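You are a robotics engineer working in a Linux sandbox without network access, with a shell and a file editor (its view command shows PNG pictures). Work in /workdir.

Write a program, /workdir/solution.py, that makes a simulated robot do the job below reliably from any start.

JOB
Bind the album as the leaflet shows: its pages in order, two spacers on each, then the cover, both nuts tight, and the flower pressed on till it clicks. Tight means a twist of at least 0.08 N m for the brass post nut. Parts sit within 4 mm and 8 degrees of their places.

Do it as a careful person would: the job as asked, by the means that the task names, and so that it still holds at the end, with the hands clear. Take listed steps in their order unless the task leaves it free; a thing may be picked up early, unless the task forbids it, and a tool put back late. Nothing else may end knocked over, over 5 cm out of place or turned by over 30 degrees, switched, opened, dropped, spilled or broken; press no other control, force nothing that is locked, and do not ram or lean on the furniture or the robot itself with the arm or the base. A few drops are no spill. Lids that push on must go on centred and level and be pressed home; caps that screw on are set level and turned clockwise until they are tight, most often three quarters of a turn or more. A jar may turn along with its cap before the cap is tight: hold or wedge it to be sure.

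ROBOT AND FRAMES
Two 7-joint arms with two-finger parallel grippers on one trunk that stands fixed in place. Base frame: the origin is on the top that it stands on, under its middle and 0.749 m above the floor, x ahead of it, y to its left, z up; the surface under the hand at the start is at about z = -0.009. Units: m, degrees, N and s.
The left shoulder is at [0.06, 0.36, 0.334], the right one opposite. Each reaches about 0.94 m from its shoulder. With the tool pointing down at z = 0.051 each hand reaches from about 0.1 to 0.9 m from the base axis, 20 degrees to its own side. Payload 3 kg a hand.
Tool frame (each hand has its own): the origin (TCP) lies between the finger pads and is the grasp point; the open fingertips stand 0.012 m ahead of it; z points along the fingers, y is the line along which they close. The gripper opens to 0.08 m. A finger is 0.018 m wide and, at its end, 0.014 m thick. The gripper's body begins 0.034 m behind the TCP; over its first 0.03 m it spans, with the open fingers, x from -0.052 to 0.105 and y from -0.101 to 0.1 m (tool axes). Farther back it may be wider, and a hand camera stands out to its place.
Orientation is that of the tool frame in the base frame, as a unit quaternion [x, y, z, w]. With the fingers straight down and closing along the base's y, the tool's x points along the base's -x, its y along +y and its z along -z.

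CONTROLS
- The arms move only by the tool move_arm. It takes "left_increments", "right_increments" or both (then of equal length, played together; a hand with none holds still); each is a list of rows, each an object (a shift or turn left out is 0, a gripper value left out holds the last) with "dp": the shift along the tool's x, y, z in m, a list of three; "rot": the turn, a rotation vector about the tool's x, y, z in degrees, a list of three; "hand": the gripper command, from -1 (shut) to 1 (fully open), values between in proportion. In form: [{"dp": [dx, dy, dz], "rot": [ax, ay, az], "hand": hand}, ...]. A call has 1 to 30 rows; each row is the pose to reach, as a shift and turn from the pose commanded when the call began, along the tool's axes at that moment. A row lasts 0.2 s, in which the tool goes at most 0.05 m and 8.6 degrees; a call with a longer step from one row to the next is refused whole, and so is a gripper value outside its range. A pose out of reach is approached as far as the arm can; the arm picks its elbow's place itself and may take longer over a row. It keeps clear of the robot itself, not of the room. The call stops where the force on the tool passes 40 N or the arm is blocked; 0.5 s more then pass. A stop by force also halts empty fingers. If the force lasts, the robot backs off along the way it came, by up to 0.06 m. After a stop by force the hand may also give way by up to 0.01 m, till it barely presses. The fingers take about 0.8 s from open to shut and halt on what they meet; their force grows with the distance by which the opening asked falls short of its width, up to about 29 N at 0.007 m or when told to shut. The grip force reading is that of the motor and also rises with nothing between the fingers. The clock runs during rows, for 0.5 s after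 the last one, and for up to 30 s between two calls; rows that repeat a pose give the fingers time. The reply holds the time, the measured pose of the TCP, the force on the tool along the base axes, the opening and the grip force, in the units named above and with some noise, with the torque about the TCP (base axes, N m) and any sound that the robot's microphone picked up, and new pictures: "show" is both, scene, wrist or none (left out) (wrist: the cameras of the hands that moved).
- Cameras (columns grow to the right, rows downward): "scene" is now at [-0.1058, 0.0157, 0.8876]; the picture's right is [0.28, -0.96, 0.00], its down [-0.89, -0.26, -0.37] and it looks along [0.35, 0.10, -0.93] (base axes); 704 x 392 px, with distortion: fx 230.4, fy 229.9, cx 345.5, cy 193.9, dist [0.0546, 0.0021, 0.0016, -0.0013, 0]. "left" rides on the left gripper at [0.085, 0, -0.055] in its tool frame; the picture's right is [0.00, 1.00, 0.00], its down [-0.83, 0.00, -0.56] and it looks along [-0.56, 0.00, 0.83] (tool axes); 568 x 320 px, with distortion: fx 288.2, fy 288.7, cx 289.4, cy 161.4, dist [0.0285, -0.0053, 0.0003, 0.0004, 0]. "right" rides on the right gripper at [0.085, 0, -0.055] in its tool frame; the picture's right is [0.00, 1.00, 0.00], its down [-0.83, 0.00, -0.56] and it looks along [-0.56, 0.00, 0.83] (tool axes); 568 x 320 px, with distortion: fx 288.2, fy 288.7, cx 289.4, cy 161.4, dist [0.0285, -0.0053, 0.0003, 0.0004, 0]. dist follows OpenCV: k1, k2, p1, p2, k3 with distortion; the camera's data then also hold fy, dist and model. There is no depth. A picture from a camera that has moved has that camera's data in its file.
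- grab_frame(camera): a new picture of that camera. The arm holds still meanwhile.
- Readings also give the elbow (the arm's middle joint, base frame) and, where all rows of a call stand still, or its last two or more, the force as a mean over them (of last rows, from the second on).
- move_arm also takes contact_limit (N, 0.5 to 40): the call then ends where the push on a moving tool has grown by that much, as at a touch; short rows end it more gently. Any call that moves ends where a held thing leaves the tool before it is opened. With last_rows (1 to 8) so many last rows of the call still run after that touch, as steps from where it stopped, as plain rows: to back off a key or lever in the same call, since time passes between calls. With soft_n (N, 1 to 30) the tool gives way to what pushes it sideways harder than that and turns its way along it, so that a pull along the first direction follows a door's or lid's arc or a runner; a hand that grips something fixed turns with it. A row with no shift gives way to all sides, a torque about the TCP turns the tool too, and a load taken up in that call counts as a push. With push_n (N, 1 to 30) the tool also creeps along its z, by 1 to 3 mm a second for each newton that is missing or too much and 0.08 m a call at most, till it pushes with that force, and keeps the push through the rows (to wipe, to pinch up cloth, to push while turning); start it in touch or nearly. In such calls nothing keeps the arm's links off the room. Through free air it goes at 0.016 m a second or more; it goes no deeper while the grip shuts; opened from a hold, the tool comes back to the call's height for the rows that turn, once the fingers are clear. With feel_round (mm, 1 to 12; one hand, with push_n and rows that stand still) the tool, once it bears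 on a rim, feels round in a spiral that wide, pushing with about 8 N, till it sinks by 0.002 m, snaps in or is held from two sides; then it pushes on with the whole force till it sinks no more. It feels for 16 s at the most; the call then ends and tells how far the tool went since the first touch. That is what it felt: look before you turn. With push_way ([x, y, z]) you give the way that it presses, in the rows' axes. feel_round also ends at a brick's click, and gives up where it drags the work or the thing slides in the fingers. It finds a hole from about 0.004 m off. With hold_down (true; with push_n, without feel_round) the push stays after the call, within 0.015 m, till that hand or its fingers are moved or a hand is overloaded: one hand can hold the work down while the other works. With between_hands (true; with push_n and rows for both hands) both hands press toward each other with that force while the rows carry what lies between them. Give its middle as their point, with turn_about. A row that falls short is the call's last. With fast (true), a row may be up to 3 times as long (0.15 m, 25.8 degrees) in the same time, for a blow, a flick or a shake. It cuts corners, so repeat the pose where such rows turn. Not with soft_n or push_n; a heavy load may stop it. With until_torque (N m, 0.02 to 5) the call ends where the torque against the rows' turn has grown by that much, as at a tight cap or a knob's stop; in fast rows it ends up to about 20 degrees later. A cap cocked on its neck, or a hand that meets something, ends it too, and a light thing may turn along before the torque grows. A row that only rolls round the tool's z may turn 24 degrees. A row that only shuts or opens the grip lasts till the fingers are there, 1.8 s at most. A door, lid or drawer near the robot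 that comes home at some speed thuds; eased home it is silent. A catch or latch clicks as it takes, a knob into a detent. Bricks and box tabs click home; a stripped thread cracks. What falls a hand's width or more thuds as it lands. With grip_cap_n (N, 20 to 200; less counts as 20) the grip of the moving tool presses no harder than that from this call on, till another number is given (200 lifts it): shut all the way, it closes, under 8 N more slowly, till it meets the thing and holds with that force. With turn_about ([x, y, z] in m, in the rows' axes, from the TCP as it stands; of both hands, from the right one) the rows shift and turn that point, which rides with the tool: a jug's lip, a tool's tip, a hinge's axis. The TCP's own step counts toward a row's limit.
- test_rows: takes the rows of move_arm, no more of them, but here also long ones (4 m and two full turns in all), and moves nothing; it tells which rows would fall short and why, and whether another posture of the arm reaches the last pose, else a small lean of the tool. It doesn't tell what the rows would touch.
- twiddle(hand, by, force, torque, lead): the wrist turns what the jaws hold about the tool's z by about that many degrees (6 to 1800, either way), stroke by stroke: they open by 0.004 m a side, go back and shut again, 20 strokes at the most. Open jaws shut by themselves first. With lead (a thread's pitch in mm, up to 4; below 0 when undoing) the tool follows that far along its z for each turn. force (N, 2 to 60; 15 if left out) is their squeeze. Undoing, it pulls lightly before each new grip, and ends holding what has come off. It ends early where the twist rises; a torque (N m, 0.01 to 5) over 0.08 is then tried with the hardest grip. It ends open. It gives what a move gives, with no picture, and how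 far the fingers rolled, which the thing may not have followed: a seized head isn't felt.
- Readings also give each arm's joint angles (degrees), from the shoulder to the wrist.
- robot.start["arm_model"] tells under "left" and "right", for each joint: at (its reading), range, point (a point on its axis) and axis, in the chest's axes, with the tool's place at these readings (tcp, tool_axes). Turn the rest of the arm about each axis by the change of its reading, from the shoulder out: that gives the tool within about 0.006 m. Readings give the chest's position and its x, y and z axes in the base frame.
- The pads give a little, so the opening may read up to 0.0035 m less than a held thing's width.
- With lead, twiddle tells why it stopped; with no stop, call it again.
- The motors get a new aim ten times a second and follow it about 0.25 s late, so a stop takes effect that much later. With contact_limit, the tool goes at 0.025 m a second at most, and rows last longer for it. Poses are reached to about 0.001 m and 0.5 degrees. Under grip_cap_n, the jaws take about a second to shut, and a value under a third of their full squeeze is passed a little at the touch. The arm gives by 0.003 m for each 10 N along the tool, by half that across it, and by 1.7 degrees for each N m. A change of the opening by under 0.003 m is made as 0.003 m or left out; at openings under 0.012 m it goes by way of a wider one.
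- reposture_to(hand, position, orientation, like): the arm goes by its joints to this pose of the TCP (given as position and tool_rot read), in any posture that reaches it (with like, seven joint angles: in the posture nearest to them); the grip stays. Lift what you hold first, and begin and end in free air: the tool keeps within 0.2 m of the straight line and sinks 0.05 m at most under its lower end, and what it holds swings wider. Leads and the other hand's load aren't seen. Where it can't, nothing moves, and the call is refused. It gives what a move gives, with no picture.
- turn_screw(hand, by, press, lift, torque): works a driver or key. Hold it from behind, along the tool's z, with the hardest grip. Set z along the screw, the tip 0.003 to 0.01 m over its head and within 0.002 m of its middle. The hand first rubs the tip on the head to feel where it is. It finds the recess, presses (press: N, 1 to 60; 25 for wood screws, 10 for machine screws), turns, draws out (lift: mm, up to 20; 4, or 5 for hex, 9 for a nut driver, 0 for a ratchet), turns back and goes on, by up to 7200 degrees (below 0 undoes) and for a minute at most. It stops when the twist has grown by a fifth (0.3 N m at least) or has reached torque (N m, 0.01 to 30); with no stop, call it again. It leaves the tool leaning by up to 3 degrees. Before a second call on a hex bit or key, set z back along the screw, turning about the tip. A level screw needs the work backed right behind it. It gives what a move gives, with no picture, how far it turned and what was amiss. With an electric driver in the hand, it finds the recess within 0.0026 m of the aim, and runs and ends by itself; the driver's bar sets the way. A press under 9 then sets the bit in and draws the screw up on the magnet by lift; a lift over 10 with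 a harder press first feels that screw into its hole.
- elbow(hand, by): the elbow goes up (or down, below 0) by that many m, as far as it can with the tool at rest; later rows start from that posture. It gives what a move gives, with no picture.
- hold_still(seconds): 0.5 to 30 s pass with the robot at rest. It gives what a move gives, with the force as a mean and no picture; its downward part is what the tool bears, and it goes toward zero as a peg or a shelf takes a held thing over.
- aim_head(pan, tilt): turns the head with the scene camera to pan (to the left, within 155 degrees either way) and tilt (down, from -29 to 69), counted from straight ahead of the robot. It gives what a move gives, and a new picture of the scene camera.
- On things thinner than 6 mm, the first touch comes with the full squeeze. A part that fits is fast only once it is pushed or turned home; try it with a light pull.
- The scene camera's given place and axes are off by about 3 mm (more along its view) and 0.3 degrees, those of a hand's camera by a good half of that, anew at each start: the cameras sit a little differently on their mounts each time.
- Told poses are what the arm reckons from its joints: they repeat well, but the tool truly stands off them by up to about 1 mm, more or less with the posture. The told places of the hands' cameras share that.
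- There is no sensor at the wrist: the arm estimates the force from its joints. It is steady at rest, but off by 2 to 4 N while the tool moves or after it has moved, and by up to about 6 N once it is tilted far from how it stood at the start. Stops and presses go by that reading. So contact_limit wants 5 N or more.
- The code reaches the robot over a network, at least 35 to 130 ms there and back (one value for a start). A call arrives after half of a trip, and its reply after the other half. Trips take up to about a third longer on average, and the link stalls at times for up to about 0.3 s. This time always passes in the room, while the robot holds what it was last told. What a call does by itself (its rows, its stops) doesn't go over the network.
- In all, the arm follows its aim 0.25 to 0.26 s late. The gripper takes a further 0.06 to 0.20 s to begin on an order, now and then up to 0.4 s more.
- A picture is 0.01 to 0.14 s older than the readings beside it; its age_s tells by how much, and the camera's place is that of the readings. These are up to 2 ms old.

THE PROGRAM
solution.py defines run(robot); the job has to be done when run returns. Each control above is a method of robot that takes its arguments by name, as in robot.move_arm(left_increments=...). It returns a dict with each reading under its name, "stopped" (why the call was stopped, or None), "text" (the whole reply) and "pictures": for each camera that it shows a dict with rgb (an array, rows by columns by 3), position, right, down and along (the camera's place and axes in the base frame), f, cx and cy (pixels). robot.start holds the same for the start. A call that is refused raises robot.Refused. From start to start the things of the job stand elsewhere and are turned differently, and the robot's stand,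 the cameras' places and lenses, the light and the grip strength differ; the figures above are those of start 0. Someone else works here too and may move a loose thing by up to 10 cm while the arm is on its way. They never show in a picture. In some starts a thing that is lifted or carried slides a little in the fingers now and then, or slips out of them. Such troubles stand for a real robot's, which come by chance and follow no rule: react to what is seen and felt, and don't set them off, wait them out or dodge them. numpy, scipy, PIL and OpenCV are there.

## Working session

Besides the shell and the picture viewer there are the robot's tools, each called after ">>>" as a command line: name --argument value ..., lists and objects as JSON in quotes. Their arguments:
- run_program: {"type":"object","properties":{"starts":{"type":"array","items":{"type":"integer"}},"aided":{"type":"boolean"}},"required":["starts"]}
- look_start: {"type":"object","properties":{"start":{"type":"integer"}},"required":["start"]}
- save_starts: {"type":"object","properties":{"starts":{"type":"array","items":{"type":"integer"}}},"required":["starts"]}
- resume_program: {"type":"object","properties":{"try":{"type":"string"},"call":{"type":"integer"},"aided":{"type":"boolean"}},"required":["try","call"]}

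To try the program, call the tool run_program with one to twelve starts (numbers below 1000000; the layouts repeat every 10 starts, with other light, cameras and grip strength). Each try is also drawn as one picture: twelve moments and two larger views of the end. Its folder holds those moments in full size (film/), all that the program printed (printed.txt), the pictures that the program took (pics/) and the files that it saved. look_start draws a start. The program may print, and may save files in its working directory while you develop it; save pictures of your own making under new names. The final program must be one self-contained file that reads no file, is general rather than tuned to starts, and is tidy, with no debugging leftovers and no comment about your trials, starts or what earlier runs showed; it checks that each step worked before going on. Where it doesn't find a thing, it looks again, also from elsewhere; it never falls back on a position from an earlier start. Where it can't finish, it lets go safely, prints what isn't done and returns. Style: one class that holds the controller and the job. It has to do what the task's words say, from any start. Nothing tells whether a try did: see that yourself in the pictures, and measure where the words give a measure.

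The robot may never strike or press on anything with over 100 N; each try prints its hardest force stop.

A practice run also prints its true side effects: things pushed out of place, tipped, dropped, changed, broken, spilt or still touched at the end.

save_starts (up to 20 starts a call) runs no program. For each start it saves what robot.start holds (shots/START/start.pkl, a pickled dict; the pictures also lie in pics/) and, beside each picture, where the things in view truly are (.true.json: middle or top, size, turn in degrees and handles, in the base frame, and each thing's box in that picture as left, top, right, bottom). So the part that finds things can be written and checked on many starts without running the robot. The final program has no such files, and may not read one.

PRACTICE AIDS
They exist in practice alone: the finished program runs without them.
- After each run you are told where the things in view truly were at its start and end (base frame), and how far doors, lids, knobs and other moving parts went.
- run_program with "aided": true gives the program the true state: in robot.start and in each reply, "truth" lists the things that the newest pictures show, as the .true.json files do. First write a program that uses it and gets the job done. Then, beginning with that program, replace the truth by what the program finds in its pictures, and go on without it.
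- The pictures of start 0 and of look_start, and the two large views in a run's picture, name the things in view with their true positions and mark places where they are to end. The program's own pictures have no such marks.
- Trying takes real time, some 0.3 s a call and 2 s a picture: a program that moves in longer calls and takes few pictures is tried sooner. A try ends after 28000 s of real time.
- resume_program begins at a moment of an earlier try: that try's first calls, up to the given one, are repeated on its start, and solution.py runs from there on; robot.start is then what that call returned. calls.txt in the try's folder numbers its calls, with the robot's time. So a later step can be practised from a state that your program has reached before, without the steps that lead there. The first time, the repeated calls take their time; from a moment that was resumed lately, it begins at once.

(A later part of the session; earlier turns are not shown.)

```bash
cd /workdir; cat src/c_vis.py
```

```text
# ---------------------------------------------------------------------------- outlines
# An outline has one row for each point: its place (3), the normal that points away from the
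# thing's colour (3), and how much lower the edge is seen where that side faces the camera.

def line_edge(start, end, normal, count, drop=0.0):
    return np.c_[np.linspace(start, end, count + 2)[1:-1], np.tile([*normal, drop], (count, 1))]


def box_edge(rectangle, z, drop=0.0, sense=1):
    x0, x1, y0, y1 = rectangle
    along, across = int((x1 - x0) / 0.004), int((y1 - y0) / 0.004)
    return np.vstack([line_edge((x0, y0, z), (x1, y0, z), (0, -sense, 0), along, drop),
                      line_edge((x0, y1, z), (x1, y1, z), (0, sense, 0), along, drop),
                      line_edge((x0, y0, z), (x0, y1, z), (-sense, 0, 0), across, drop),
                      line_edge((x1, y0, z), (x1, y1, z), (sense, 0, 0), across, drop)])


def round_edge(middle, radius, drop=0.0, sense=1, angles=range(0, 360, 12)):
    outward = rot_z(np.array(angles, float))[:, :, 0]
    return np.c_[middle + radius * outward, sense * outward, np.full(len(outward), drop)]


def outline_of(kind):
    long, wide, high = SIZE[kind]
    if kind == 'flower':
        petals = [round_edge(rot_z(petal) @ (long / 2 - PETAL_RADIUS, 0, high), PETAL_RADIUS, high,
                             angles=range(petal - 60, petal + 61, 30)) for petal in range(0, 360, 60)]
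        return np.vstack(petals + [round_edge(up(high), HEART_RADIUS, sense=-1, angles=range(0, 360, 20))])
    if kind in SMALL_PARTS:
        return round_edge(up(high), long / 2, high)
    edges = [box_edge((-long / 2, long / 2, -wide / 2, wide / 2), high, high)]
    if kind in SHEETS:
        edges += [round_edge(hole + up(high), HOLE_RADIUS, high, -1, range(0, 360, 30)) for hole in HOLES]
    if kind in PAGES:
        edges += [box_edge(PHOTO, high, sense=-1), box_edge(CAPTION, high, sense=-1)]
    return np.vstack(edges)


def leaflet_outline():
    wide, deep, high = LEAFLET
    side, foot, rise = np.array([wide / 2, 0, 0]), np.array([0, -deep / 2, 0]), np.array([0, LEAFLET_RUN, high])
    return np.vstack([line_edge(foot - side, foot + side, -rise / length(rise), 24),
                      line_edge(foot + rise - side, foot + rise + side, rise / length(rise), 24),
                      line_edge(foot - side, foot + rise - side, (-1, 0, 0), 18),
                      line_edge(foot + side, foot + rise + side, (1, 0, 0), 18)])


def fingertip_outline():
    """The far and the inner edge of each dark pad of the open gripper, in the tool frame."""
    return np.vstack([edge for side in (-1, 1) for edge in (
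        line_edge((0.0085, 0.041 * side, 0.0095), (0.0085, 0.049 * side, 0.0095), (0.65, 0, 0.76), 6),
        line_edge((-0.0037, 0.04 * side, 0.0125), (-0.0057, 0.04 * side, 0.0095), (0, -side, 0), 6))])


def pin_outline(height, bearing):
    """A post or the stud from its tip down, for a camera that looks along the bearing."""
    sides = [rot_z(bearing + turn)[:, 0] for turn in (-90, 90)]
    return np.vstack([line_edge(PIN_RADIUS * side - up(CHAMFER), PIN_RADIUS * side - up(height), side, 10)
                      for side in sides]
                     + [round_edge(-up(CHAMFER), PIN_RADIUS, angles=bearing + np.linspace(-70, 70, 14))])


# ---------------------------------------------------------------------------- pictures

CAMERA_PLACE = np.array([0.0852, 0, -0.0554])
CAMERA_AXES = np.array([(0, 1, 0), (-0.827, 0, -0.5622), (-0.5622, 0, 0.827)])
FINGER = np.array([(x, y, z) for x in (-0.011, 0.011)
                   for y, z in ((-0.001, 0.012), (0.015, 0.012), (-0.001, -0.01), (0.031, -0.026), (0.01, -0.034))])


def project(view, points):
    """The pixels of points; those far outside the field of view get (-1, -1)."""
    local = (np.asarray(points) - view.position).astype(np.float32) @ view.axes.T.astype(np.float32)
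    depth = np.maximum(local[..., 2], 1e-3)
    x, y = local[..., 0] / depth, local[..., 1] / depth
    k1, k2, p1, p2, k3 = view.distortion
    r2 = np.minimum(x * x + y * y, 4)
    gain = 1 + r2 * (k1 + r2 * (k2 + r2 * k3))
    pixels = np.stack([view.f * (x * gain + 2 * p1 * x * y + p2 * (r2 + 2 * x * x)) + view.cx,
                       view.fy * (y * gain + p1 * (r2 + 2 * y * y) + 2 * p2 * x * y) + view.cy], -1)
    return np.where((r2 < 4)[..., None], pixels, -1).astype(np.float32)


def sample(view, image, points):
    """The values of an image at a two-dimensional array of points; NaN where they aren't seen."""
    return cv2.remap(image, project(view, points), None, cv2.INTER_LINEAR, borderValue=(np.nan,) * 4)


def make_view(picture, gap=None, mount_error=(0, 0, 0)):
    """A picture as tones (log brightness, redness, yellowness), with its camera.

    For a hand's camera, gap is the opening of the fingers, which are blanked out."""
    rgb = cv2.GaussianBlur(np.asarray(picture['rgb'], np.float32), (0, 0), 0.6) + 6
    mean = rgb.mean(2, keepdims=True)
    view = SimpleNamespace(
        tones=np.dstack([np.log(mean), -np.diff(rgb) / mean - WOOD]),
        position=np.array(picture['position'], float),
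        axes=np.array([picture['right'], picture['down'], picture['along']], float),
        f=picture['f'], fy=picture.get('fy', picture['f']), cx=picture['cx'], cy=picture['cy'],
        distortion=[float(k) for k in picture.get('dist', [0] * 5)])
    view.tool_axes = view.axes.T @ CAMERA_AXES
    view.tcp = view.position - view.tool_axes @ CAMERA_PLACE
    view.position = view.position + view.tool_axes @ mount_error
    for side in (-1, 1) if gap is not None else ():
        corners = view.tcp + ((FINGER + (0, gap / 2, 0)) * (1, side, 1)) @ view.tool_axes.T
        cv2.fillConvexPoly(view.tones, cv2.convexHull(project(view, corners).round().astype(int)), (np.nan,) * 3)
    return view


def likeness(tones, kind):
    """An image that is higher on a thing of this kind than around it."""
    light, red, yellow = np.moveaxis(tones, -1, 0)
    if kind in COLOURS:
        a, b = (float(c) for c in COLOURS[kind] / np.sum(np.square(COLOURS[kind])))
        return np.clip(a * red + b * yellow - np.abs(a * yellow - b * red), 0, 1)
    if kind == 'spacer':
        return 1.5 * np.minimum(red, 0.35) - light - 2 * np.maximum(yellow - 0.15, 0)
    if kind == 'nut':
        return 2 * yellow + 3 * np.maximum(light - 5.2, 0)
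    if kind in ('flower', 'leaflet'):
        return light - 3 * np.hypot(red + 0.08, yellow + 0.16)
    if kind == 'finger':
        return -np.exp(light) / 250
    return 0.7 * tones  # for things that shine or lie in deep shade: every change counts


def contrasts(view, image, outline, poses, reach):
    """For each pose and each point of an outline, the image just inside less the image just outside."""
    turn = axes_of(poses).transpose(0, 2, 1)
    points, normals = poses[:, None, :3] + outline[:, :3] @ turn, outline[:, 3:6] @ turn
    facing = np.sum(normals * (view.position - points), -1) > 0
    points = points - (facing * outline[:, 6])[..., None] * turn[:, None, 2]
    step = sample(view, image, points - reach * normals) - sample(view, image, points + reach * normals)
    return length(step) if image.ndim == 3 else step


def fit(views, kind, outline, pose, spread):
    """The pose near the given one at which the outline lies best on edges of that kind.

    Each view may have an outline of its own. Also gives the contrast that is found at each of their points."""
    images = [likeness(view.tones, kind) for view in views]
    outlines = np.broadcast_to(outline, (len(views), *np.shape(outline)[-2:]))
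    pixel = np.mean([length(pose[:3] - view.position) / view.f for view in views])

    def steps(poses, reach):
        return np.hstack([contrasts(*one, poses, reach) for one in zip(views, images, outlines)])

    dice = np.random.default_rng(0)
    lever = np.radians(length(outlines[..., :2]).max()) / 2
    scatter = np.diag(np.square(np.pad(spread, (0, 6 - len(spread)))))
    for _ in range(14):
        poses = dice.multivariate_normal(pose, scatter, 250, check_valid='ignore')
        doubt = np.max(np.sqrt(np.diag(scatter)) * (1, 1, 0.5, lever, lever, lever))
        edges = np.tanh(2 * steps(poses, np.clip(doubt, 1.2 * pixel, 8 * pixel)))
        usual = np.nansum(edges, 0) / np.maximum(np.isfinite(edges).sum(0), 1)
        score = np.where(np.isnan(edges), usual, edges).sum(1)
        best = poses[np.argsort(-score)[:25]]
        scatter = 0.7 * (best - pose).T @ (best - pose) / len(best) + 0.3 * scatter
        pose = best.mean(0)
    return pose, steps(pose[None], 2 * pixel)[0]


def support(steps, least):
    """The share of an outline's visible points that have an edge; nothing if most of it is hidden."""
    seen = steps[~np.isnan(steps)]
    return np.mean(seen > least) if len(seen) > 0.3 * len(steps) else 0.0


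def top_view(view, z, cell):
    """The level plane at height z that a camera sees steeply enough: its points and their tones."""
    reach = 1.7 * (view.position[2] - z)
    steps = np.arange(-reach, reach, cell)
    points = np.stack(np.meshgrid(view.position[0] + steps, view.position[1] + steps, z), -1)[:, :, 0]
    tones = sample(view, view.tones, points)
    tones[length(points[..., :2] - view.position[:2]) > reach] = np.nan
    x, y, wide, high = cv2.boundingRect(np.isfinite(tones[..., 0]).astype(np.uint8))
    return points[y:y + high + 1, x:x + wide + 1], tones[y:y + high + 1, x:x + wide + 1]


def peaks(image, apart, least, most):
    """Rows and columns of the highest local peaks of an image."""
    image = image.copy()
    for _ in range(most):
        _, value, _, (column, row) = cv2.minMaxLoc(image)
        if value < least:
            return
        yield row, column
        cv2.circle(image, (column, row), int(apart), least - 1, -1)


def sheet_stencil(kind, yaw, cell, half):
    """Weights that add up to 1 on a sheet's colour and to -1 where it can't be."""
    steps = np.arange(-half, half + 1) * cell
    x, y, _ = np.moveaxis(np.stack(np.meshgrid(steps, steps, 0), -1)[:, :, 0] @ rot_z(yaw), -1, 0)

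    def within(x0, x1, y0, y1, rim=0.0):
        return (x > x0 - rim) & (x < x1 + rim) & (y > y0 - rim) & (y < y1 + rim)

    long, wide, _ = SIZE[kind]
    border = (-long / 2, long / 2, -wide / 2, wide / 2)
    coloured, plain = within(*border), [within(*border, 0.009) & ~within(*border)]
    if kind in PAGES:
        plain.append(within(*CAPTION) | within(*CHIP))
        coloured &= ~within(*PHOTO)
    elif kind == 'cover':
        plain.append(within(*LABEL))
    coloured &= ~plain[-1]
    return (coloured / coloured.sum() - np.mean([part / part.sum() for part in plain], 0)).astype(np.float32)


def find_sheets(view, kinds, z):
    """Yields (kind, pose, score) for the sheets of these kinds that seem to lie at height z."""
    cell, half, room = 0.003, 31, 50
    points, tones = top_view(view, z + SIZE['cover'][2], cell)
    for kind in kinds:
        image = np.pad(np.nan_to_num(np.clip(2.5 * likeness(tones, kind) - 0.4, 0, 1), nan=0.2), room,
                       constant_values=0.2)
        for row, column in peaks(cv2.blur(image, (25, 25))[room:-room, room:-room], 25, 0.25, 3):
            patch = image[row:row + 2 * room + 1, column:column + 2 * room + 1]
            matches = {yaw: cv2.minMaxLoc(cv2.matchTemplate(patch, sheet_stencil(kind, yaw, cell, half), cv2.TM_CCORR))
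                       for yaw in range(-180, 180, 6)}
            yaw = max(matches, key=lambda turn: matches[turn][1])
            _, match, _, corner = matches[yaw]
            if match < 0.35:
                continue
            rough = level(np.r_[points[row, column, :2] + (np.array(corner) + half - room) * cell, z], yaw)
            pose, score = judge(view, kind, rough)
            yield kind, pose, match * score


def judge(view, kind, rough, doubt=0.002):
    """The pose of a thing near a rough one, and how much it looks like its kind there (0 to 1)."""
    outline = outline_of(kind)
    turn = {'spacer': 0, 'nut': 0, 'flower': 15}.get(kind, 2.5)
    pose, steps = fit([view], kind, outline, rough, (doubt, doubt, 0, turn))
    if kind not in SMALL_PARTS or not support(steps, 0.1):
        return pose, support(steps, 0.1)
    wide, _, high = SIZE[kind]
    face, heart = (sample(view, view.tones, on(pose, round_edge(up(high), radius)[None, :, :3]))[0]
                   for radius in (0.33 * wide, 0.001))
    light, red, yellow = np.median(face[np.isfinite(face[:, 0])], 0) if np.isfinite(face).any() else face[0]
    spot = np.median(heart, 0) - (light, red, yellow)
    coloured = {'spacer': 0 < red < 0.6 and -0.2 < yellow < 0.25 and spot[0] < 0.3,
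                'nut': -0.2 < red < 0.6 and (yellow > 0.15 or light > 5.35) and np.abs(spot).max() < 0.15,
                'flower': -0.2 < red < 0.08 and -0.3 < yellow < 0.05 and spot[2] > 0.12}[kind]
    return pose, coloured * support(steps, max(0.12, 0.3 * np.nanmedian(steps)))


def find_small_parts(view, z, possible):
    """Yields (kind, pose, score) for the small parts that seem to lie at height z, where that is possible."""
    cell = 0.002
    points, tones = top_view(view, z + 0.005, cell)
    for kind in SMALL_PARTS:
        image = likeness(tones, kind)
        image = np.nan_to_num(image, nan=np.nanmedian(image))
        radius = SIZE[kind][0] / 2 / cell
        blurred = cv2.GaussianBlur(image, (0, 0), radius / 2.5)
        around = [np.roll(blurred, np.round(2 * radius * rot_z(turn)[:2, 0]).astype(int), (0, 1))
                  for turn in range(0, 360, 30)]
        for row, column in peaks(blurred - np.sort(around, 0)[-2], 2 * radius, 0.12, 40):
            rough = level(np.r_[points[row, column, :2], z])
            if possible(rough[:3]):
                yield kind, *judge(view, kind, rough)


def merged(found):
    """One thing for each group of sightings at the same place, the surest first."""
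    things = []
    for kind, pose, score in sorted((one for one in found if one[2] > 0.35), key=lambda one: -one[2]):
        same = [thing for thing in things if thing.kind == kind and length((thing.pose - pose)[:2]) < 0.8 * SIZE[kind][1]]
        if same:
            same[0].score += score
        else:
            things.append(SimpleNamespace(kind=kind, pose=pose, score=score))
    return sorted(things, key=lambda thing: -thing.score)


def nearest_views(views, points):
    """The four nearest views that show most of these points, and steeply enough."""
    middle = points.mean(0)
    good = [view for view in views if np.isfinite(sample(view, view.tones, points[None])).mean() > 0.9
            and length((view.position - middle)[:2]) < 1.7 * (view.position - middle)[2]]
    return sorted(good, key=lambda view: length(view.position - middle))[:4]


def agreement(views, kind, rough):
    """The pose of a thing by the nearest views that show it, and how well they all bear it out."""
    outline = outline_of(kind)
    views = nearest_views(views, on(rough, outline[:, :3] * (2 if kind in SMALL_PARTS else 1)))
    if not views:
        return rough, 0.0
    if kind in SHEETS:
        pose, steps = fit(views, kind, outline, rough, (0.004, 0.004, 0.006, 2, 5, 5))
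        return pose, support(steps, 0.1)
    pose, _ = fit(views, kind, outline, rough, (0.001, 0.001, 0.001 * (len(views) > 1), 10 * (kind == 'flower')))
    return pose, np.mean([judge(view, kind, pose, 0.0007)[1] for view in views])


def find_pins(views, rough, tips, height):
    """The pose at which posts or the stud, with their tips at these points of it, are seen."""
    outlines = [np.vstack([pin_outline(height, heading(on(rough, tip) - view.position) - rough[3]) + np.pad(tip, (0, 4))
                           for tip in tips]) for view in views]
    pose, steps = fit(views, 'any', outlines, rough, (0.0015, 0.0015, 0.001, len(tips) - 1))
    if support(steps, 0.1) < 0.6:
        raise RuntimeError('the pin that it goes on is not in view')
    return pose


def mount_error_of(pictures):
    """How far a hand's camera sits from its told place, in tool axes, by the open fingers in its pictures."""
    errors = []
    for view in map(make_view, pictures):
        outline = fingertip_outline()
        outline[:, :3], outline[:, 3:6] = outline[:, :3] @ view.tool_axes.T, outline[:, 3:6] @ view.tool_axes.T
        pose, _ = fit([view], 'finger', outline, level(view.tcp), (0.002, 0.002, 0.002))
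        errors.append((view.tcp - pose[:3]) @ view.tool_axes)
    return np.median(errors, 0)
```

```bash
cd /workdir; cat src/d_arm.py src/e_hold.py
```

```text
# ---------------------------------------------------------------------------- the arms
# The figures are those of the right arm; the left one is its mirror image.

HANDS = ('left', 'right')
OTHER = {'left': 'right', 'right': 'left'}
MIRROR = {'left': np.diag([1.0, -1.0, 1.0]), 'right': np.eye(3)}
FOOT, SHOULDER = np.array([0.06, -0.36, 0]), np.array([0.06, -0.36, 0.334])
UPPER_ARM, FOREARM, WRIST = np.array([(0.0825, 0, 0.316), (-0.0825, 0, 0.384), (-0.088, 0, 0.207)])
JOINT_ENDS = np.array([(-164, 164), (-99, 99), (-164, 164), (30, 174), (-164, 164), (-33, 130), (-209, 119)])
FINGERTIP, FINGER_HALF_WIDTH, PALM, FULL_GAP = 0.012, 0.009, 0.034, 0.08

# Balls that cover the arm: link, middle in the link's frame, radius. Link 7 is the tool.
BALLS = np.array(
    [(0, 0, 0, .01, .072), (0, 0, 0, .055, .066), (0, 0, 0, .1, .06), (0, -.06, 0, .07, .06),
     (0, -.09, .03, .02, .065), (0, -.09, -.03, .02, .065), (0, 0, .065, -.005, .032), (0, 0, -.065, -.005, .032),
     (1, 0, 0, -.19, .057), (1, 0, 0, -.15, .057), (1, 0, -.015, -.115, .057), (1, 0, -.05, -.06, .052),
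     (1, 0, -.075, 0, .056), (1, 0, -.025, 0, .057),
     (2, 0, .025, 0, .057), (2, 0, .075, 0, .056), (2, 0, .05, .06, .052), (2, 0, .012, .12, .057),
     (2, 0, 0, .17, .057),
     (3, 0, 0, .216, .057), (3, .015, .015, .256, .052), (3, .0825, .06, .316, .052), (3, .0825, .02, .316, .052),
     (4, 0, -.02, 0, .052), (4, 0, -.06, 0, .052), (4, -.0825, 0, .095, .056), (4, -.07, -.015, .06, .052),
     (5, 0, 0, -.22, .054), (5, 0, .05, -.18, .04), (5, 0, .075, -.13, .032), (5, 0, .085, -.085, .034),
     (5, 0, .09, -.045, .037), (5, 0, .08, 0, .05), (5, 0, .035, 0, .05), (5, 0, -.005, 0, .05),
     (6, -.088, 0, -.035, .047), (6, -.088, 0, .01, .047), (7, 0, 0, -.16, .046), (7, 0, 0, -.13, .046),
     (7, .09, 0, -.064, .025), (7, .06, 0, -.09, .015), (7, -.028, 0, -.065, .026), (7, 0, -.065, -.125, .028)]
    + [(7, 0, y, z, r) for y in (-.077, -.04, 0, .04, .077) for z, r in ((-.058, .025), (-.088, .028))]
    + [(7, 0, side * y, z, r) for side in (-1, 1) for y, z, r in ((.021, 0, .013), (.03, -.025, .016))])
LINK, RADIUS = BALLS[:, 0].astype(int), BALLS[:, 4]
SWINGING = (LINK >= 3) & ((LINK < 7) | (BALLS[:, 3] < -PALM))  # all that sweeps the room, but for the fingers
FEET = [block(level(MIRROR[hand] @ FOOT - up(0.02)), (0.15, 0.15, 0.4), 0.075) for hand in HANDS]
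MAST = [block(level((0, 0, -0.01)), (0.108, 0.108, 0.065), 0.054),
        block(level((-0.045, 0, 0.05)), (0.17, 0.07, 0.07)),
        block(np.array([-0.025, 0, 0.12, 0, -7, 0]), (0.05, 0.05, 0.68)),
        block(level((-0.12, 0, 0.78)), (0.2, 0.2, 0.2))]


def tool_axes(yaw, lean=0.0):
    """Fingers down with the camera looking along yaw; leaning turns the camera to look more steeply."""
    return rot_z(yaw) @ rot_y(180 + lean)


def turn_between(start, end):
    """The rotation vector from one orientation to another, about the first one's axes."""
    return Rotation.from_matrix(np.swapaxes(start, -1, -2) @ end).as_rotvec(degrees=True)


def link_frames(hand, joints):
    """Origins and axes of the foot, the six links and the tool, for each row of joint angles."""
    joints = np.atleast_2d(joints)
    axes = [rot_z(np.zeros(len(joints)))]
    for number in range(7):
        axes.append(axes[-1] @ (rot_y if number % 2 else rot_z)(joints[:, number]))
    shoulder = axes[0] @ SHOULDER
    elbow = shoulder + axes[3] @ UPPER_ARM
    wrist = elbow + axes[4] @ FOREARM
    origins = [axes[0] @ FOOT, shoulder, shoulder, shoulder, elbow, wrist, wrist, wrist + axes[6] @ WRIST]
    return np.stack(origins, 1) @ MIRROR[hand], MIRROR[hand] @ np.stack(axes, 1) @ MIRROR[hand]


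def ball_middles(hand, joints):
    origins, axes = link_frames(hand, joints)
    return origins[:, LINK] + np.einsum('nkij,kj->nki', axes[:, LINK], BALLS[:, 1:4] @ MIRROR[hand])


def least_gap(balls, some, other_balls, others):
    """For each posture, the least distance between two sets of balls."""
    first, second = balls[:, some], other_balls[:, others].transpose(0, 2, 1)
    squares = np.sum(first ** 2, 2, keepdims=True) + np.sum(second ** 2, 1, keepdims=True) - 2 * first @ second
    return (np.sqrt(np.abs(squares)) - RADIUS[some, None] - RADIUS[others]).min((1, 2))


def joint_room(joints):
    """How far the joint that is nearest to an end is from it."""
    return np.minimum(joints - JOINT_ENDS[:, 0], JOINT_ENDS[:, 1] - joints).min(-1)


def awkwardness(joints):
    """A cost for a swung elbow, a stretched arm and joints near their ends."""
    return (np.abs(joints[..., 2]) / 100 + (joints[..., 2] / 55) ** 4 + np.abs(joints[..., 4]) / 30
            + np.maximum(0, 65 - joints[..., 3]) / 20 + np.maximum(0, 7 - joint_room(joints)) / 2)


def postures(hand, position, axes):
    """Joint angles that reach a pose of the tool, the least awkward first."""
    position, axes = MIRROR[hand] @ position, MIRROR[hand] @ axes @ MIRROR[hand]
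    plain = heading(position - SHOULDER) - heading(np.cross(axes[:, 1], up(1)))
    q7 = np.arange(JOINT_ENDS[6, 0] - 1, JOINT_ENDS[6, 1], 3.0) + plain % 3
    frame6 = axes @ rot_z(-q7)
    reach = position - frame6 @ WRIST - SHOULDER
    upper, fore = length(UPPER_ARM), length(FOREARM)
    found = []
    with np.errstate(invalid='ignore'):
        q4 = np.degrees(np.arccos((length(reach) ** 2 - upper ** 2 - fore ** 2) / (2 * upper * fore))
                        + np.arctan2(UPPER_ARM[0], UPPER_ARM[2]) - np.arctan2(FOREARM[0], FOREARM[2]))
        reach4, reach6 = rot_y(-q4) @ UPPER_ARM + FOREARM, np.einsum('nji,nj->ni', frame6, reach)
        for wrist_side, shoulder_side in itertools.product((1, -1), repeat=2):
            q6 = np.degrees(wrist_side * np.arccos(reach4[:, 2] / np.hypot(reach6[:, 0], reach6[:, 2]))
                            - np.arctan2(reach6[:, 0], reach6[:, 2]))
            q5 = wrap(heading(reach4.T) - heading(np.einsum('nij,nj->in', rot_y(q6), reach6)))
            frame3 = frame6 @ rot_y(-q6) @ rot_z(-q5) @ rot_y(-q4)
            q1 = heading(shoulder_side * frame3[:, :, 2].T)
            q2 = shoulder_side * np.degrees(np.arccos(frame3[:, 2, 2]))
            q3 = heading(shoulder_side * (frame3[:, 2] * (-1, 1, 1)).T)
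            found.append(np.stack([q1, q2, q3, q4, q5, wrap(q6), q7], 1))
    found = np.vstack(found)
    found = found[joint_room(found) > 1.5]
    return found[np.argsort(awkwardness(found))]


def follow(hand, joints, position, axes):
    """Where these postures go when rows take the tool to a nearby pose: by the least joint motion."""
    for _ in range(3):
        origins, frames = link_frames(hand, joints)
        hinges = np.stack([frames[:, k + 1, :, 1] if k % 2 else MIRROR[hand][1, 1] * frames[:, k + 1, :, 2]
                           for k in range(7)], 1)
        jacobian = np.dstack([np.cross(hinges, origins[:, 7:] - origins[:, 1:]), hinges])
        error = np.c_[position - origins[:, 7], Rotation.from_matrix(axes @ frames[:, 7].transpose(0, 2, 1)).as_rotvec()]
        joints = joints + np.degrees(np.einsum('ni,nij->nj', error, np.linalg.pinv(jacobian)))
    return joints


def ring_posture(hand, inward, radius, height, lean=0.0):
    """The plain posture with the tool at this bearing and distance from the arm's own foot."""
    yaw = inward * MIRROR[hand][1, 1]
    return postures(hand, MIRROR[hand] @ FOOT + rot_z(yaw) @ (radius, 0, height), tool_axes(yaw, lean))[0]


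def stepping_stones(hand, ends):
    """Postures that may serve on the way between these two: plain ones, and others close to either end."""
    origins, axes = link_frames(hand, ends)
    bearings = heading((origins[:, 7] @ MIRROR[hand] - FOOT).T)
    rings = [ring_posture(hand, 0, radius, height) for radius in (0.35, 0.45) for height in (0.17, 0.34)]
    stones = [np.r_[q1, ring[1:6], q7] for q1 in (*np.linspace(*bearings, 3), -20, 20)
              for ring in rings for q7 in ends[:, 6]]
    for end, position, turn, bearing in zip(ends, origins[:, 7], axes[:, 7], bearings):
        for shift in (up(0.08), *(rot_z(np.arange(0, 360, 60)) @ (0.08, 0, 0.04))):
            near = follow(hand, end[None], position + shift, turn)[0]
            halfway = (near + np.r_[bearing, rings[2][1:6], near[6]]) / 2
            stones += [near, follow(hand, halfway[None], position + 1.5 * shift, link_frames(hand, halfway)[1][0, 7])[0]]
    return np.array([stone for stone in stones if joint_room(stone) > 3])


# ---------------------------------------------------------------------------- holding things

# For each kind: its width between the fingers, and the turn after which they fit on it again.
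GRIPS = {'pink': (0.024, 90), 'yellow': (0.028, 36), 'green': (0.028, 60), 'blue': (0.027, 30),
         'orange': (0.023, 90), 'cover': (0.018, 180), 'spacer': (0.016, 15), 'nut': (0.022, 15),
         'flower': (0.025, 60)}
TIP_ROOM = 0.0015  # under the fingertips while they hold a thing
SIDE_ROOM = 0.005  # between each open finger and the thing


def make_hold(hand, kind, turn=0, lean=0):
    """A way to hold a thing; grip is its pose from the TCP of a tool that has this lean and no yaw."""
    corner = tool_axes(0, abs(lean)) @ (-FINGER_HALF_WIDTH, 0, FINGERTIP)  # the lowest one of a finger
    place = (min(corner[0], 0), 0, corner[2] - TIP_ROOM) - rot_z(turn) @ handle_of(kind)
    return SimpleNamespace(hand=hand, kind=kind, turn=turn, lean=lean, grip=level(place, turn))


def tool_for(hold, pose):
    """The tool's position and axes that put the held thing at this pose."""
    turn = axes_of(pose) @ axes_of(hold.grip).T
    return pose[:3] - turn @ hold.grip[:3], turn @ tool_axes(0, hold.lean)


def finger_points(gap):
    """Points on both fingers, in the tool frame."""
    one = np.vstack([FINGER, FINGER * (0, 1, 1)]) + (0, gap / 2, 0)
    return np.vstack([one, one * (1, -1, 1)])
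```

```bash
cd /workdir; sed -n 1,330p src/f_job.py
```

```text
# ---------------------------------------------------------------------------- the job

HOVER = 0.115  # height of the TCP over the table before it goes down to a thing
PARKED = ring_posture('right', -60, 0.36, 0.38)
SURVEY = [(inward, 0.35, 0.36, 8) for inward in (-45, 10, 60)] + [(inward, 0.27, 0.36, 32) for inward in (55, 0, -60)]
LEANS = (0, 15, -15, -25, 28, 38, 46, 53)
# Room that an arm keeps from itself, from the other arm and from the furniture.
WIDE_BERTH, CLOSE_BERTH = np.array([0.055, 0.05, 0.025]), np.array([0.022, 0.03, 0.004])
# Where a hole is tried in turn until it takes its pin.
SEARCH = [rot_z(turn) @ (radius, 0, 0) for radius, step in ((0, 360), (0.0016, 60), (0.003, 36))
          for turn in range(0, 360, step)]
# The turns against the board in which a part may be put on.
SEAT_TURNS = {**dict.fromkeys(SHEETS, (0,)), **dict.fromkeys(('spacer', 'nut'), (0, -25, 25, 180, 155, 205)),
              'flower': (-90, 90)}
TOUCH, PRESS = 7, 30  # N
GIVE = 0.0004  # by which a hand backs off after a touch
TIGHT, THREAD_PITCH = 0.14, 0.9  # N m, mm
TRIES = 6


class AlbumBinder:
    """Drives the robot and binds the album. A step that goes wrong raises RuntimeError and is tried again."""

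    def __init__(self, robot):
        self.robot = robot
        self.reading = robot.start
        self.mount_errors = {}
        self.table = 0.0
        self.touches = []  # heights at which the fingers have felt the table
        self.board = None  # its pose, at the height of the table
        self.pile = BOARD_FACE  # height of the album so far, up to the top of the last sheet's handle
        self.room = list(MAST)
        self.steps = list(binding_steps())
        self.done = 0
        self.things = []  # the loose parts
        self.hold = None
        self.clicked = False
        self.setbacks = 0  # in the present step
        self.in_doubt = False  # whether a part may be elsewhere than listed
        self.dice = np.random.default_rng(0)

    # ------------------------------------------------------------------------ readings and plain moves

    def joints(self, hand):
        return np.array(self.reading[f'{hand}_joint angles'], float)

    def tool(self, hand):
        return (np.array(self.reading[f'{hand}_position'], float),
                Rotation.from_quat(self.reading[f'{hand}_tool_rot']).as_matrix())

    def gap(self, hand):
        return self.reading[f'{hand}_finger_gap']

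    def picture(self, camera):
        return self.robot.grab_frame(camera=camera)['pictures'][camera]

    def look(self, hand):
        return make_view(self.picture(hand), self.gap(hand), self.mount_errors[hand])

    def look_twice(self, hand):
        """A view from a step to the side, away from the arm's foot, and one from where the hand is."""
        position, axes = self.tool(hand)
        self.glide(hand, position + axes[:, 1] * np.copysign(0.05, axes[:, 1] @ (position - MIRROR[hand] @ FOOT)), axes)
        aside = self.look(hand)
        self.glide(hand, position, axes)
        return [aside, self.look(hand)]

    def command(self, control, **arguments):
        """Calls a control of the robot and tells why it stopped early, if it did."""
        self.reading = getattr(self.robot, control)(**arguments)
        stopped = self.reading['stopped']
        self.clicked |= any(sound in str(self.reading.get('heard')) for sound in ('snap', 'click'))
        if self.hold and ('left the' in (stopped or '') or self.gap(self.hold.hand) < 0.005):
            kind, self.hold = self.hold.kind, None
            raise RuntimeError(f'the {kind} slipped out of the fingers')
        return stopped

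    def glide(self, hand, position, axes=None, step=0.025, **options):
        """Moves the tool in a straight line, in rows of about this length."""
        start, start_axes = self.tool(hand)
        shift = (position - start) @ start_axes
        turn = np.zeros(3) if axes is None else turn_between(start_axes, axes)
        count = int(np.clip(np.ceil(max(length(shift) / step, length(turn) / 6)), 1, 30))
        rows = [{'dp': (share * shift).tolist(), 'rot': (share * turn).tolist()}
                for share in np.arange(1, count + 1) / count]
        return self.command('move_arm', **{f'{hand}_increments': rows}, **options)

    def carry(self, pose, **options):
        return self.glide(self.hold.hand, *tool_for(self.hold, pose), **options)

    def set_gap(self, hand, gap):
        self.command('move_arm', **{f'{hand}_increments': [{'hand': float(2 * gap / FULL_GAP - 1)}]})

    def hover_over(self, position, axes):
        """Where the tool waits above a place: straight up at first, then back along the fingers."""
        rise = self.table + HOVER - position[2]
        return position + up(min(rise, 0.03)) + axes[:, 2] / axes[2, 2] * max(rise - 0.03, 0)

    def rise(self, hand):
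        position, axes = self.tool(hand)
        hover = self.hover_over(position, axes)
        if length((hover - position)[:2]) > 0.005:
            self.glide(hand, position + up(0.03), step=0.01)
        if hover[2] > position[2] + 0.005:
            self.glide(hand, hover, step=0.02)

    def let_go(self):
        hold, self.hold = self.hold, None
        self.set_gap(hold.hand, GRIPS[hold.kind][0] + 2 * SIDE_ROOM)
        self.rise(hold.hand)

    # ------------------------------------------------------------------------ ways for the arms

    def solids(self):
        """The furniture, the table and the album as far as it is bound."""
        if self.board is None:
            return self.room
        return self.room + [block(raised(self.board, -0.1), (3, 3, 0.1))] + self.album(self.pile)

    def album(self, height):
        return ([block(self.board, JIG), block(self.board, (*SIZE['board'][:2], height))]
                + [block(shifted(self.board, hole), (0.006, 0.006, POST_TOP)) for hole in HOLES])

    def spare_room(self, hand, joints, solids, other_joints=PARKED):
        """For each posture, the distance of the arm from itself, from the other arm and from the solids."""
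        balls, others = ball_middles(hand, joints), ball_middles(OTHER[hand], other_joints)
        return np.c_[least_gap(balls, LINK <= 2, balls, LINK >= 5), least_gap(balls, LINK >= 3, others, LINK >= 0),
                     (distance_to(solids, balls[:, SWINGING]) - RADIUS[SWINGING]).min(1)]

    def room_on_the_way(self, hand, joints):
        """The same beyond the wide berth, and that of the fingers with what they hold."""
        points = finger_points(self.gap(hand))
        if self.hold and self.hold.hand == hand:
            points = np.vstack([points, on(self.hold.grip, underside(self.hold.kind)) @ tool_axes(0, self.hold.lean)])
        origins, axes = link_frames(hand, joints)
        points = origins[:, 7:] + points @ axes[:, 7].transpose(0, 2, 1)
        free = np.minimum(distance_to(self.solids() + FEET, points), points[..., 2] - self.table - 0.03)
        spare = self.spare_room(hand, joints, self.solids(), self.joints(OTHER[hand]))
        return np.c_[spare - WIDE_BERTH, free.min(1) - 0.02]

    def route(self, hand, goal):
        """The postures through which an arm gets to the goal, by straight moves of its joints."""
        ends = np.array([self.joints(hand), goal])
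        least = np.minimum(0, self.room_on_the_way(hand, ends).min(0)) - 0.004
        nodes = np.vstack([ends, stepping_stones(hand, ends)])
        nodes = nodes[(self.room_on_the_way(hand, nodes) > least).all(1)]
        effort = 40 + length((nodes[:, None] - nodes) * (1, 1, 1, 1, 0.5, 0.5, 0.3))
        effort *= 1 + self.setbacks * self.dice.random(effort.shape)

        def is_free(first, last):
            joints = np.linspace(first, last, 3 + int(np.abs(last - first).max() / 3))
            way = link_frames(hand, joints)[0][:, 7]
            return (length(way - np.linspace(way[0], way[-1], len(way))).max() < 0.17
                    and way[:, 2].min() > min(way[0, 2], way[-1, 2]) - 0.04
                    and (self.room_on_the_way(hand, joints) > least).all())

        queue, reached = [(0, 0, [0])], set()
        while queue:
            _, cost, path = heapq.heappop(queue)
            if path[-1] in reached or len(path) > 1 and not is_free(*nodes[path[-2:]]):
                continue
            if path[-1] == 1:
                return nodes[path[1:]]
            reached.add(path[-1])
            for node in set(range(len(nodes))) - reached:
                further = cost + effort[path[-1], node]
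                heapq.heappush(queue, (further + (node != 1) * effort[node, 1], further, path + [node]))
        raise RuntimeError(f'the {hand} arm has no free way')

    def travel(self, hand, goal):
        """Takes an arm to a posture through free air."""
        if np.abs(goal - self.joints(hand)).max() < 3:
            return
        for joints in self.route(hand, goal):
            origins, axes = link_frames(hand, joints)
            stopped = self.command('reposture_to', hand=hand, position=origins[0, 7].tolist(), like=joints.tolist(),
                                   orientation=Rotation.from_matrix(axes[0, 7]).as_quat().tolist())
            if stopped:
                raise RuntimeError(f'the {hand} arm was stopped on its way: {stopped}')

    def park(self, hand):
        self.travel(hand, PARKED)

    def go_to(self, way):
        self.park(OTHER[way.hold.hand])
        self.travel(way.hold.hand, way.joints)

    def way_to(self, hold, pose, neighbours=None):
        """The posture from which the hand gets down to a thing at this pose, with its cost; None if there is none.

        Without neighbours to keep the fingers clear of, the pose is one on the album."""
        position, axes = tool_for(hold, pose)
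        free, solids = 0.02, self.room
        if neighbours is not None:
            fingers = position + finger_points(GRIPS[hold.kind][0] + 2 * SIDE_ROOM) @ axes.T
            free, solids = min(free, distance_to(neighbours, fingers).min()), self.solids()
        if free < 0.002:
            return None
        hover = self.hover_over(position, axes)
        above = postures(hold.hand, hover, axes)[:60]
        above = above[(self.spare_room(hold.hand, above, solids) > WIDE_BERTH).all(1)] if len(above) else above
        below, cost = above, awkwardness(above) + 100 * (0.02 - free)
        stages = [(point, axes) for point in (*np.linspace(hover, position + up(0.03), 3)[1:], position - up(TIP_ROOM))]
        if hold.kind == 'nut' and neighbours is None:
            stages += [(position, axes @ rot_z(turn)) for turn in (25, 50, 75)]
        for stage in stages:
            if not len(above):
                return None
            below = follow(hold.hand, below, *stage)
            spare = (self.spare_room(hold.hand, below, solids) - CLOSE_BERTH).min(1)
            good = (spare > 0) & (joint_room(below) > 1.5)
            above, below, cost = above[good], below[good], (cost + 30 * np.maximum(0.02 - spare, 0))[good]
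        if not len(above):
            return None
        return SimpleNamespace(hold=hold, pose=pose, joints=above[cost.argmin()], cost=cost.min())

    def neighbours(self, kind, pose):
        """The solids around a thing that lies at this pose, but for those that it lies in."""
        parts = [(thing.kind, thing.pose) for thing in self.things if 0 < length((thing.pose - pose)[:2]) < 0.2]
        parts += [(bound, shifted(self.board, place)) for _, bound, place in self.steps[:self.done][-4:]]
        solids = self.album(self.pile - HANDLE_HEIGHT) + [solid for part in parts for solid in blocks_of(*part)]
        handle = on(pose, handle_of(kind) + up(HANDLE_HEIGHT / 2))
        return self.room + [solid for solid in solids if distance_to([solid], handle) > 0]

    def ways_to_take(self, kind, pose, holds):
        neighbours = self.neighbours(kind, pose)
        turns = range(0, 360, GRIPS[kind][1]) if kind in SMALL_PARTS else (0,)
        return [way for hold in holds for turn in turns if (way := self.way_to(hold, turned(pose, turn), neighbours))]

    # ------------------------------------------------------------------------ finding things

    def unfold(self):
        """Takes both hands from where they start up to their parking places."""
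        for hand in HANDS:
            x, y, z = self.tool(hand)[0]
            self.glide(hand, np.array([x, y, max(z, 0.33)]), step=0.04)
            self.glide(hand, np.array([min(x, 0.44), y, 0.36]), step=0.04)
        for hand in sorted(HANDS, key=lambda side: abs(self.joints(side)[0])):
            self.travel(hand, np.r_[0, PARKED[1:]])
            self.park(hand)

    def survey(self):
        """Looks over the table with both hands and lists the loose parts."""
        views = []
        for hand in HANDS:
            self.rise(hand)
            self.park(hand)
        for hand in HANDS:
            self.set_gap(hand, FULL_GAP)
            pictures = []
            for stop in SURVEY:
                self.travel(hand, ring_posture(hand, *stop))
                pictures.append(self.picture(hand))
            self.park(hand)
            self.mount_errors[hand] = mount_error_of(pictures)
            views += [make_view(picture, FULL_GAP, self.mount_errors[hand]) for picture in pictures]
        if self.board is None:
            self.find_workplace(views)
        self.things, self.in_doubt = [], False
        self.list_sheets(views)
        self.list_small_parts(views)
        self.clear_album()

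    def missing(self, kind):
        """How many more loose parts of a kind are needed than are listed."""
        return (sum(step[1] == kind for step in self.steps[self.done:])
                - sum(thing.kind == kind for thing in self.things))

    def keep(self, views, found, least):
        """Lists as many of the sighted things as are missing: those that the views agree on best."""
        sheets = [solid for thing in self.things for solid in blocks_of(thing.kind, thing.pose)]
        things = [thing for thing in found if self.missing(thing.kind)]
        for thing in things:
            thing.pose, thing.score = agreement(views, thing.kind, thing.pose)
            if on(thing.pose, underside(thing.kind))[:, 2].max() < self.table + 0.006:
                thing.pose = level(np.r_[thing.pose[:2], self.table], thing.pose[3])
        for thing in sorted(things, key=lambda thing: 0.1 * (distance_to(sheets, thing.pose[:3]) < 0.002) - thing.score):
            if thing.score > least and self.missing(thing.kind):
                self.things.append(thing)

    def list_sheets(self, views):
        """Looks for the sheets on the table, and for those that aren't there on top of other things."""
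        for height in (0, 0.025, 0.05, 0.07):
            kinds = [kind for kind in SHEETS if self.missing(kind)]
            found = merged(one for view in views if kinds for one in find_sheets(view, kinds, self.table + height))
            self.keep(views, [thing for thing in found if thing.kind != 'cover' or self.done
                              or length((thing.pose - self.board)[:2]) > 0.03], 0.6)

    def list_small_parts(self, views):
        """Looks for the small parts on the table and, after a setback, on the jig and the album too."""
        album, posts = self.album(self.pile), on(self.board, HOLES)

        def on_table(point):
            return point[0] > -0.1 and distance_to(self.room + FEET + album, point + up(0.004)) > 0

        def on_album(point):
            return distance_to(album, point) < 0.002 and length((posts - point)[:, :2]).min() > 0.008

        levels = [(0, on_table)]
        if self.setbacks:
            levels += [(BOARD_FACE, on_album), (JIG[2], on_album), (self.pile - HANDLE_HEIGHT, on_album)]
        self.keep(views, merged(one for height, possible in levels for view in views
                                for one in find_small_parts(view, self.table + height, possible) if one[2] > 0.7), 0.7)

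    def find_workplace(self, views):
        """Finds the table's height, the board in its jig and the leaflet, and sets the bounds of the work."""
        pages = merged(one for view in views for one in find_sheets(view, PAGES, self.table))
        if not pages:
            raise RuntimeError('no page is in view')
        self.table = np.median([fit(views, page.kind, outline_of(page.kind), page.pose,
                                    (0.005, 0.005, 0.008, 1))[0][2] for page in pages])
        teal = merged(one for view in views
                      for one in find_sheets(view, ['board'], self.table + BOARD_FACE - SIZE['board'][2]))
        covers = [one[1] for view in views for one in find_sheets(view, ['cover'], self.table) if one[2] > 0.6]
        boards = [thing.pose for thing in teal if all(length((thing.pose - cover)[:2]) > 0.05 for cover in covers)]
        if not boards:
            raise RuntimeError('the back board is not in view')
        board = level(np.r_[boards[0][:2], self.table], wrap(boards[0][3] + 90, 180) - 90)
        self.command('aim_head', pan=0, tilt=66)
        leaflet, _ = fit([make_view(self.reading['pictures']['scene'])], 'leaflet', leaflet_outline(),
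                         shifted(board, (0, 0.25, 0)), (0.02, 0.05, 0, 3))
        leaflet, steps = fit(views, 'leaflet', leaflet_outline(), leaflet, (0.006, 0.006, 0, 1))
        if np.mean(steps[~np.isnan(steps)] > 0.1) < 0.5:
            raise RuntimeError('the leaflet is not in view')
        self.board, self.room = board, MAST + surroundings(board, leaflet)

    def confirm(self, views, kind, pose, doubt):
        """Where exactly a thing lies that should be near this pose; the last of the views is the closest."""
        if pose[2] > self.table + 0.002:
            tilt = 2 * (kind in SHEETS)
```

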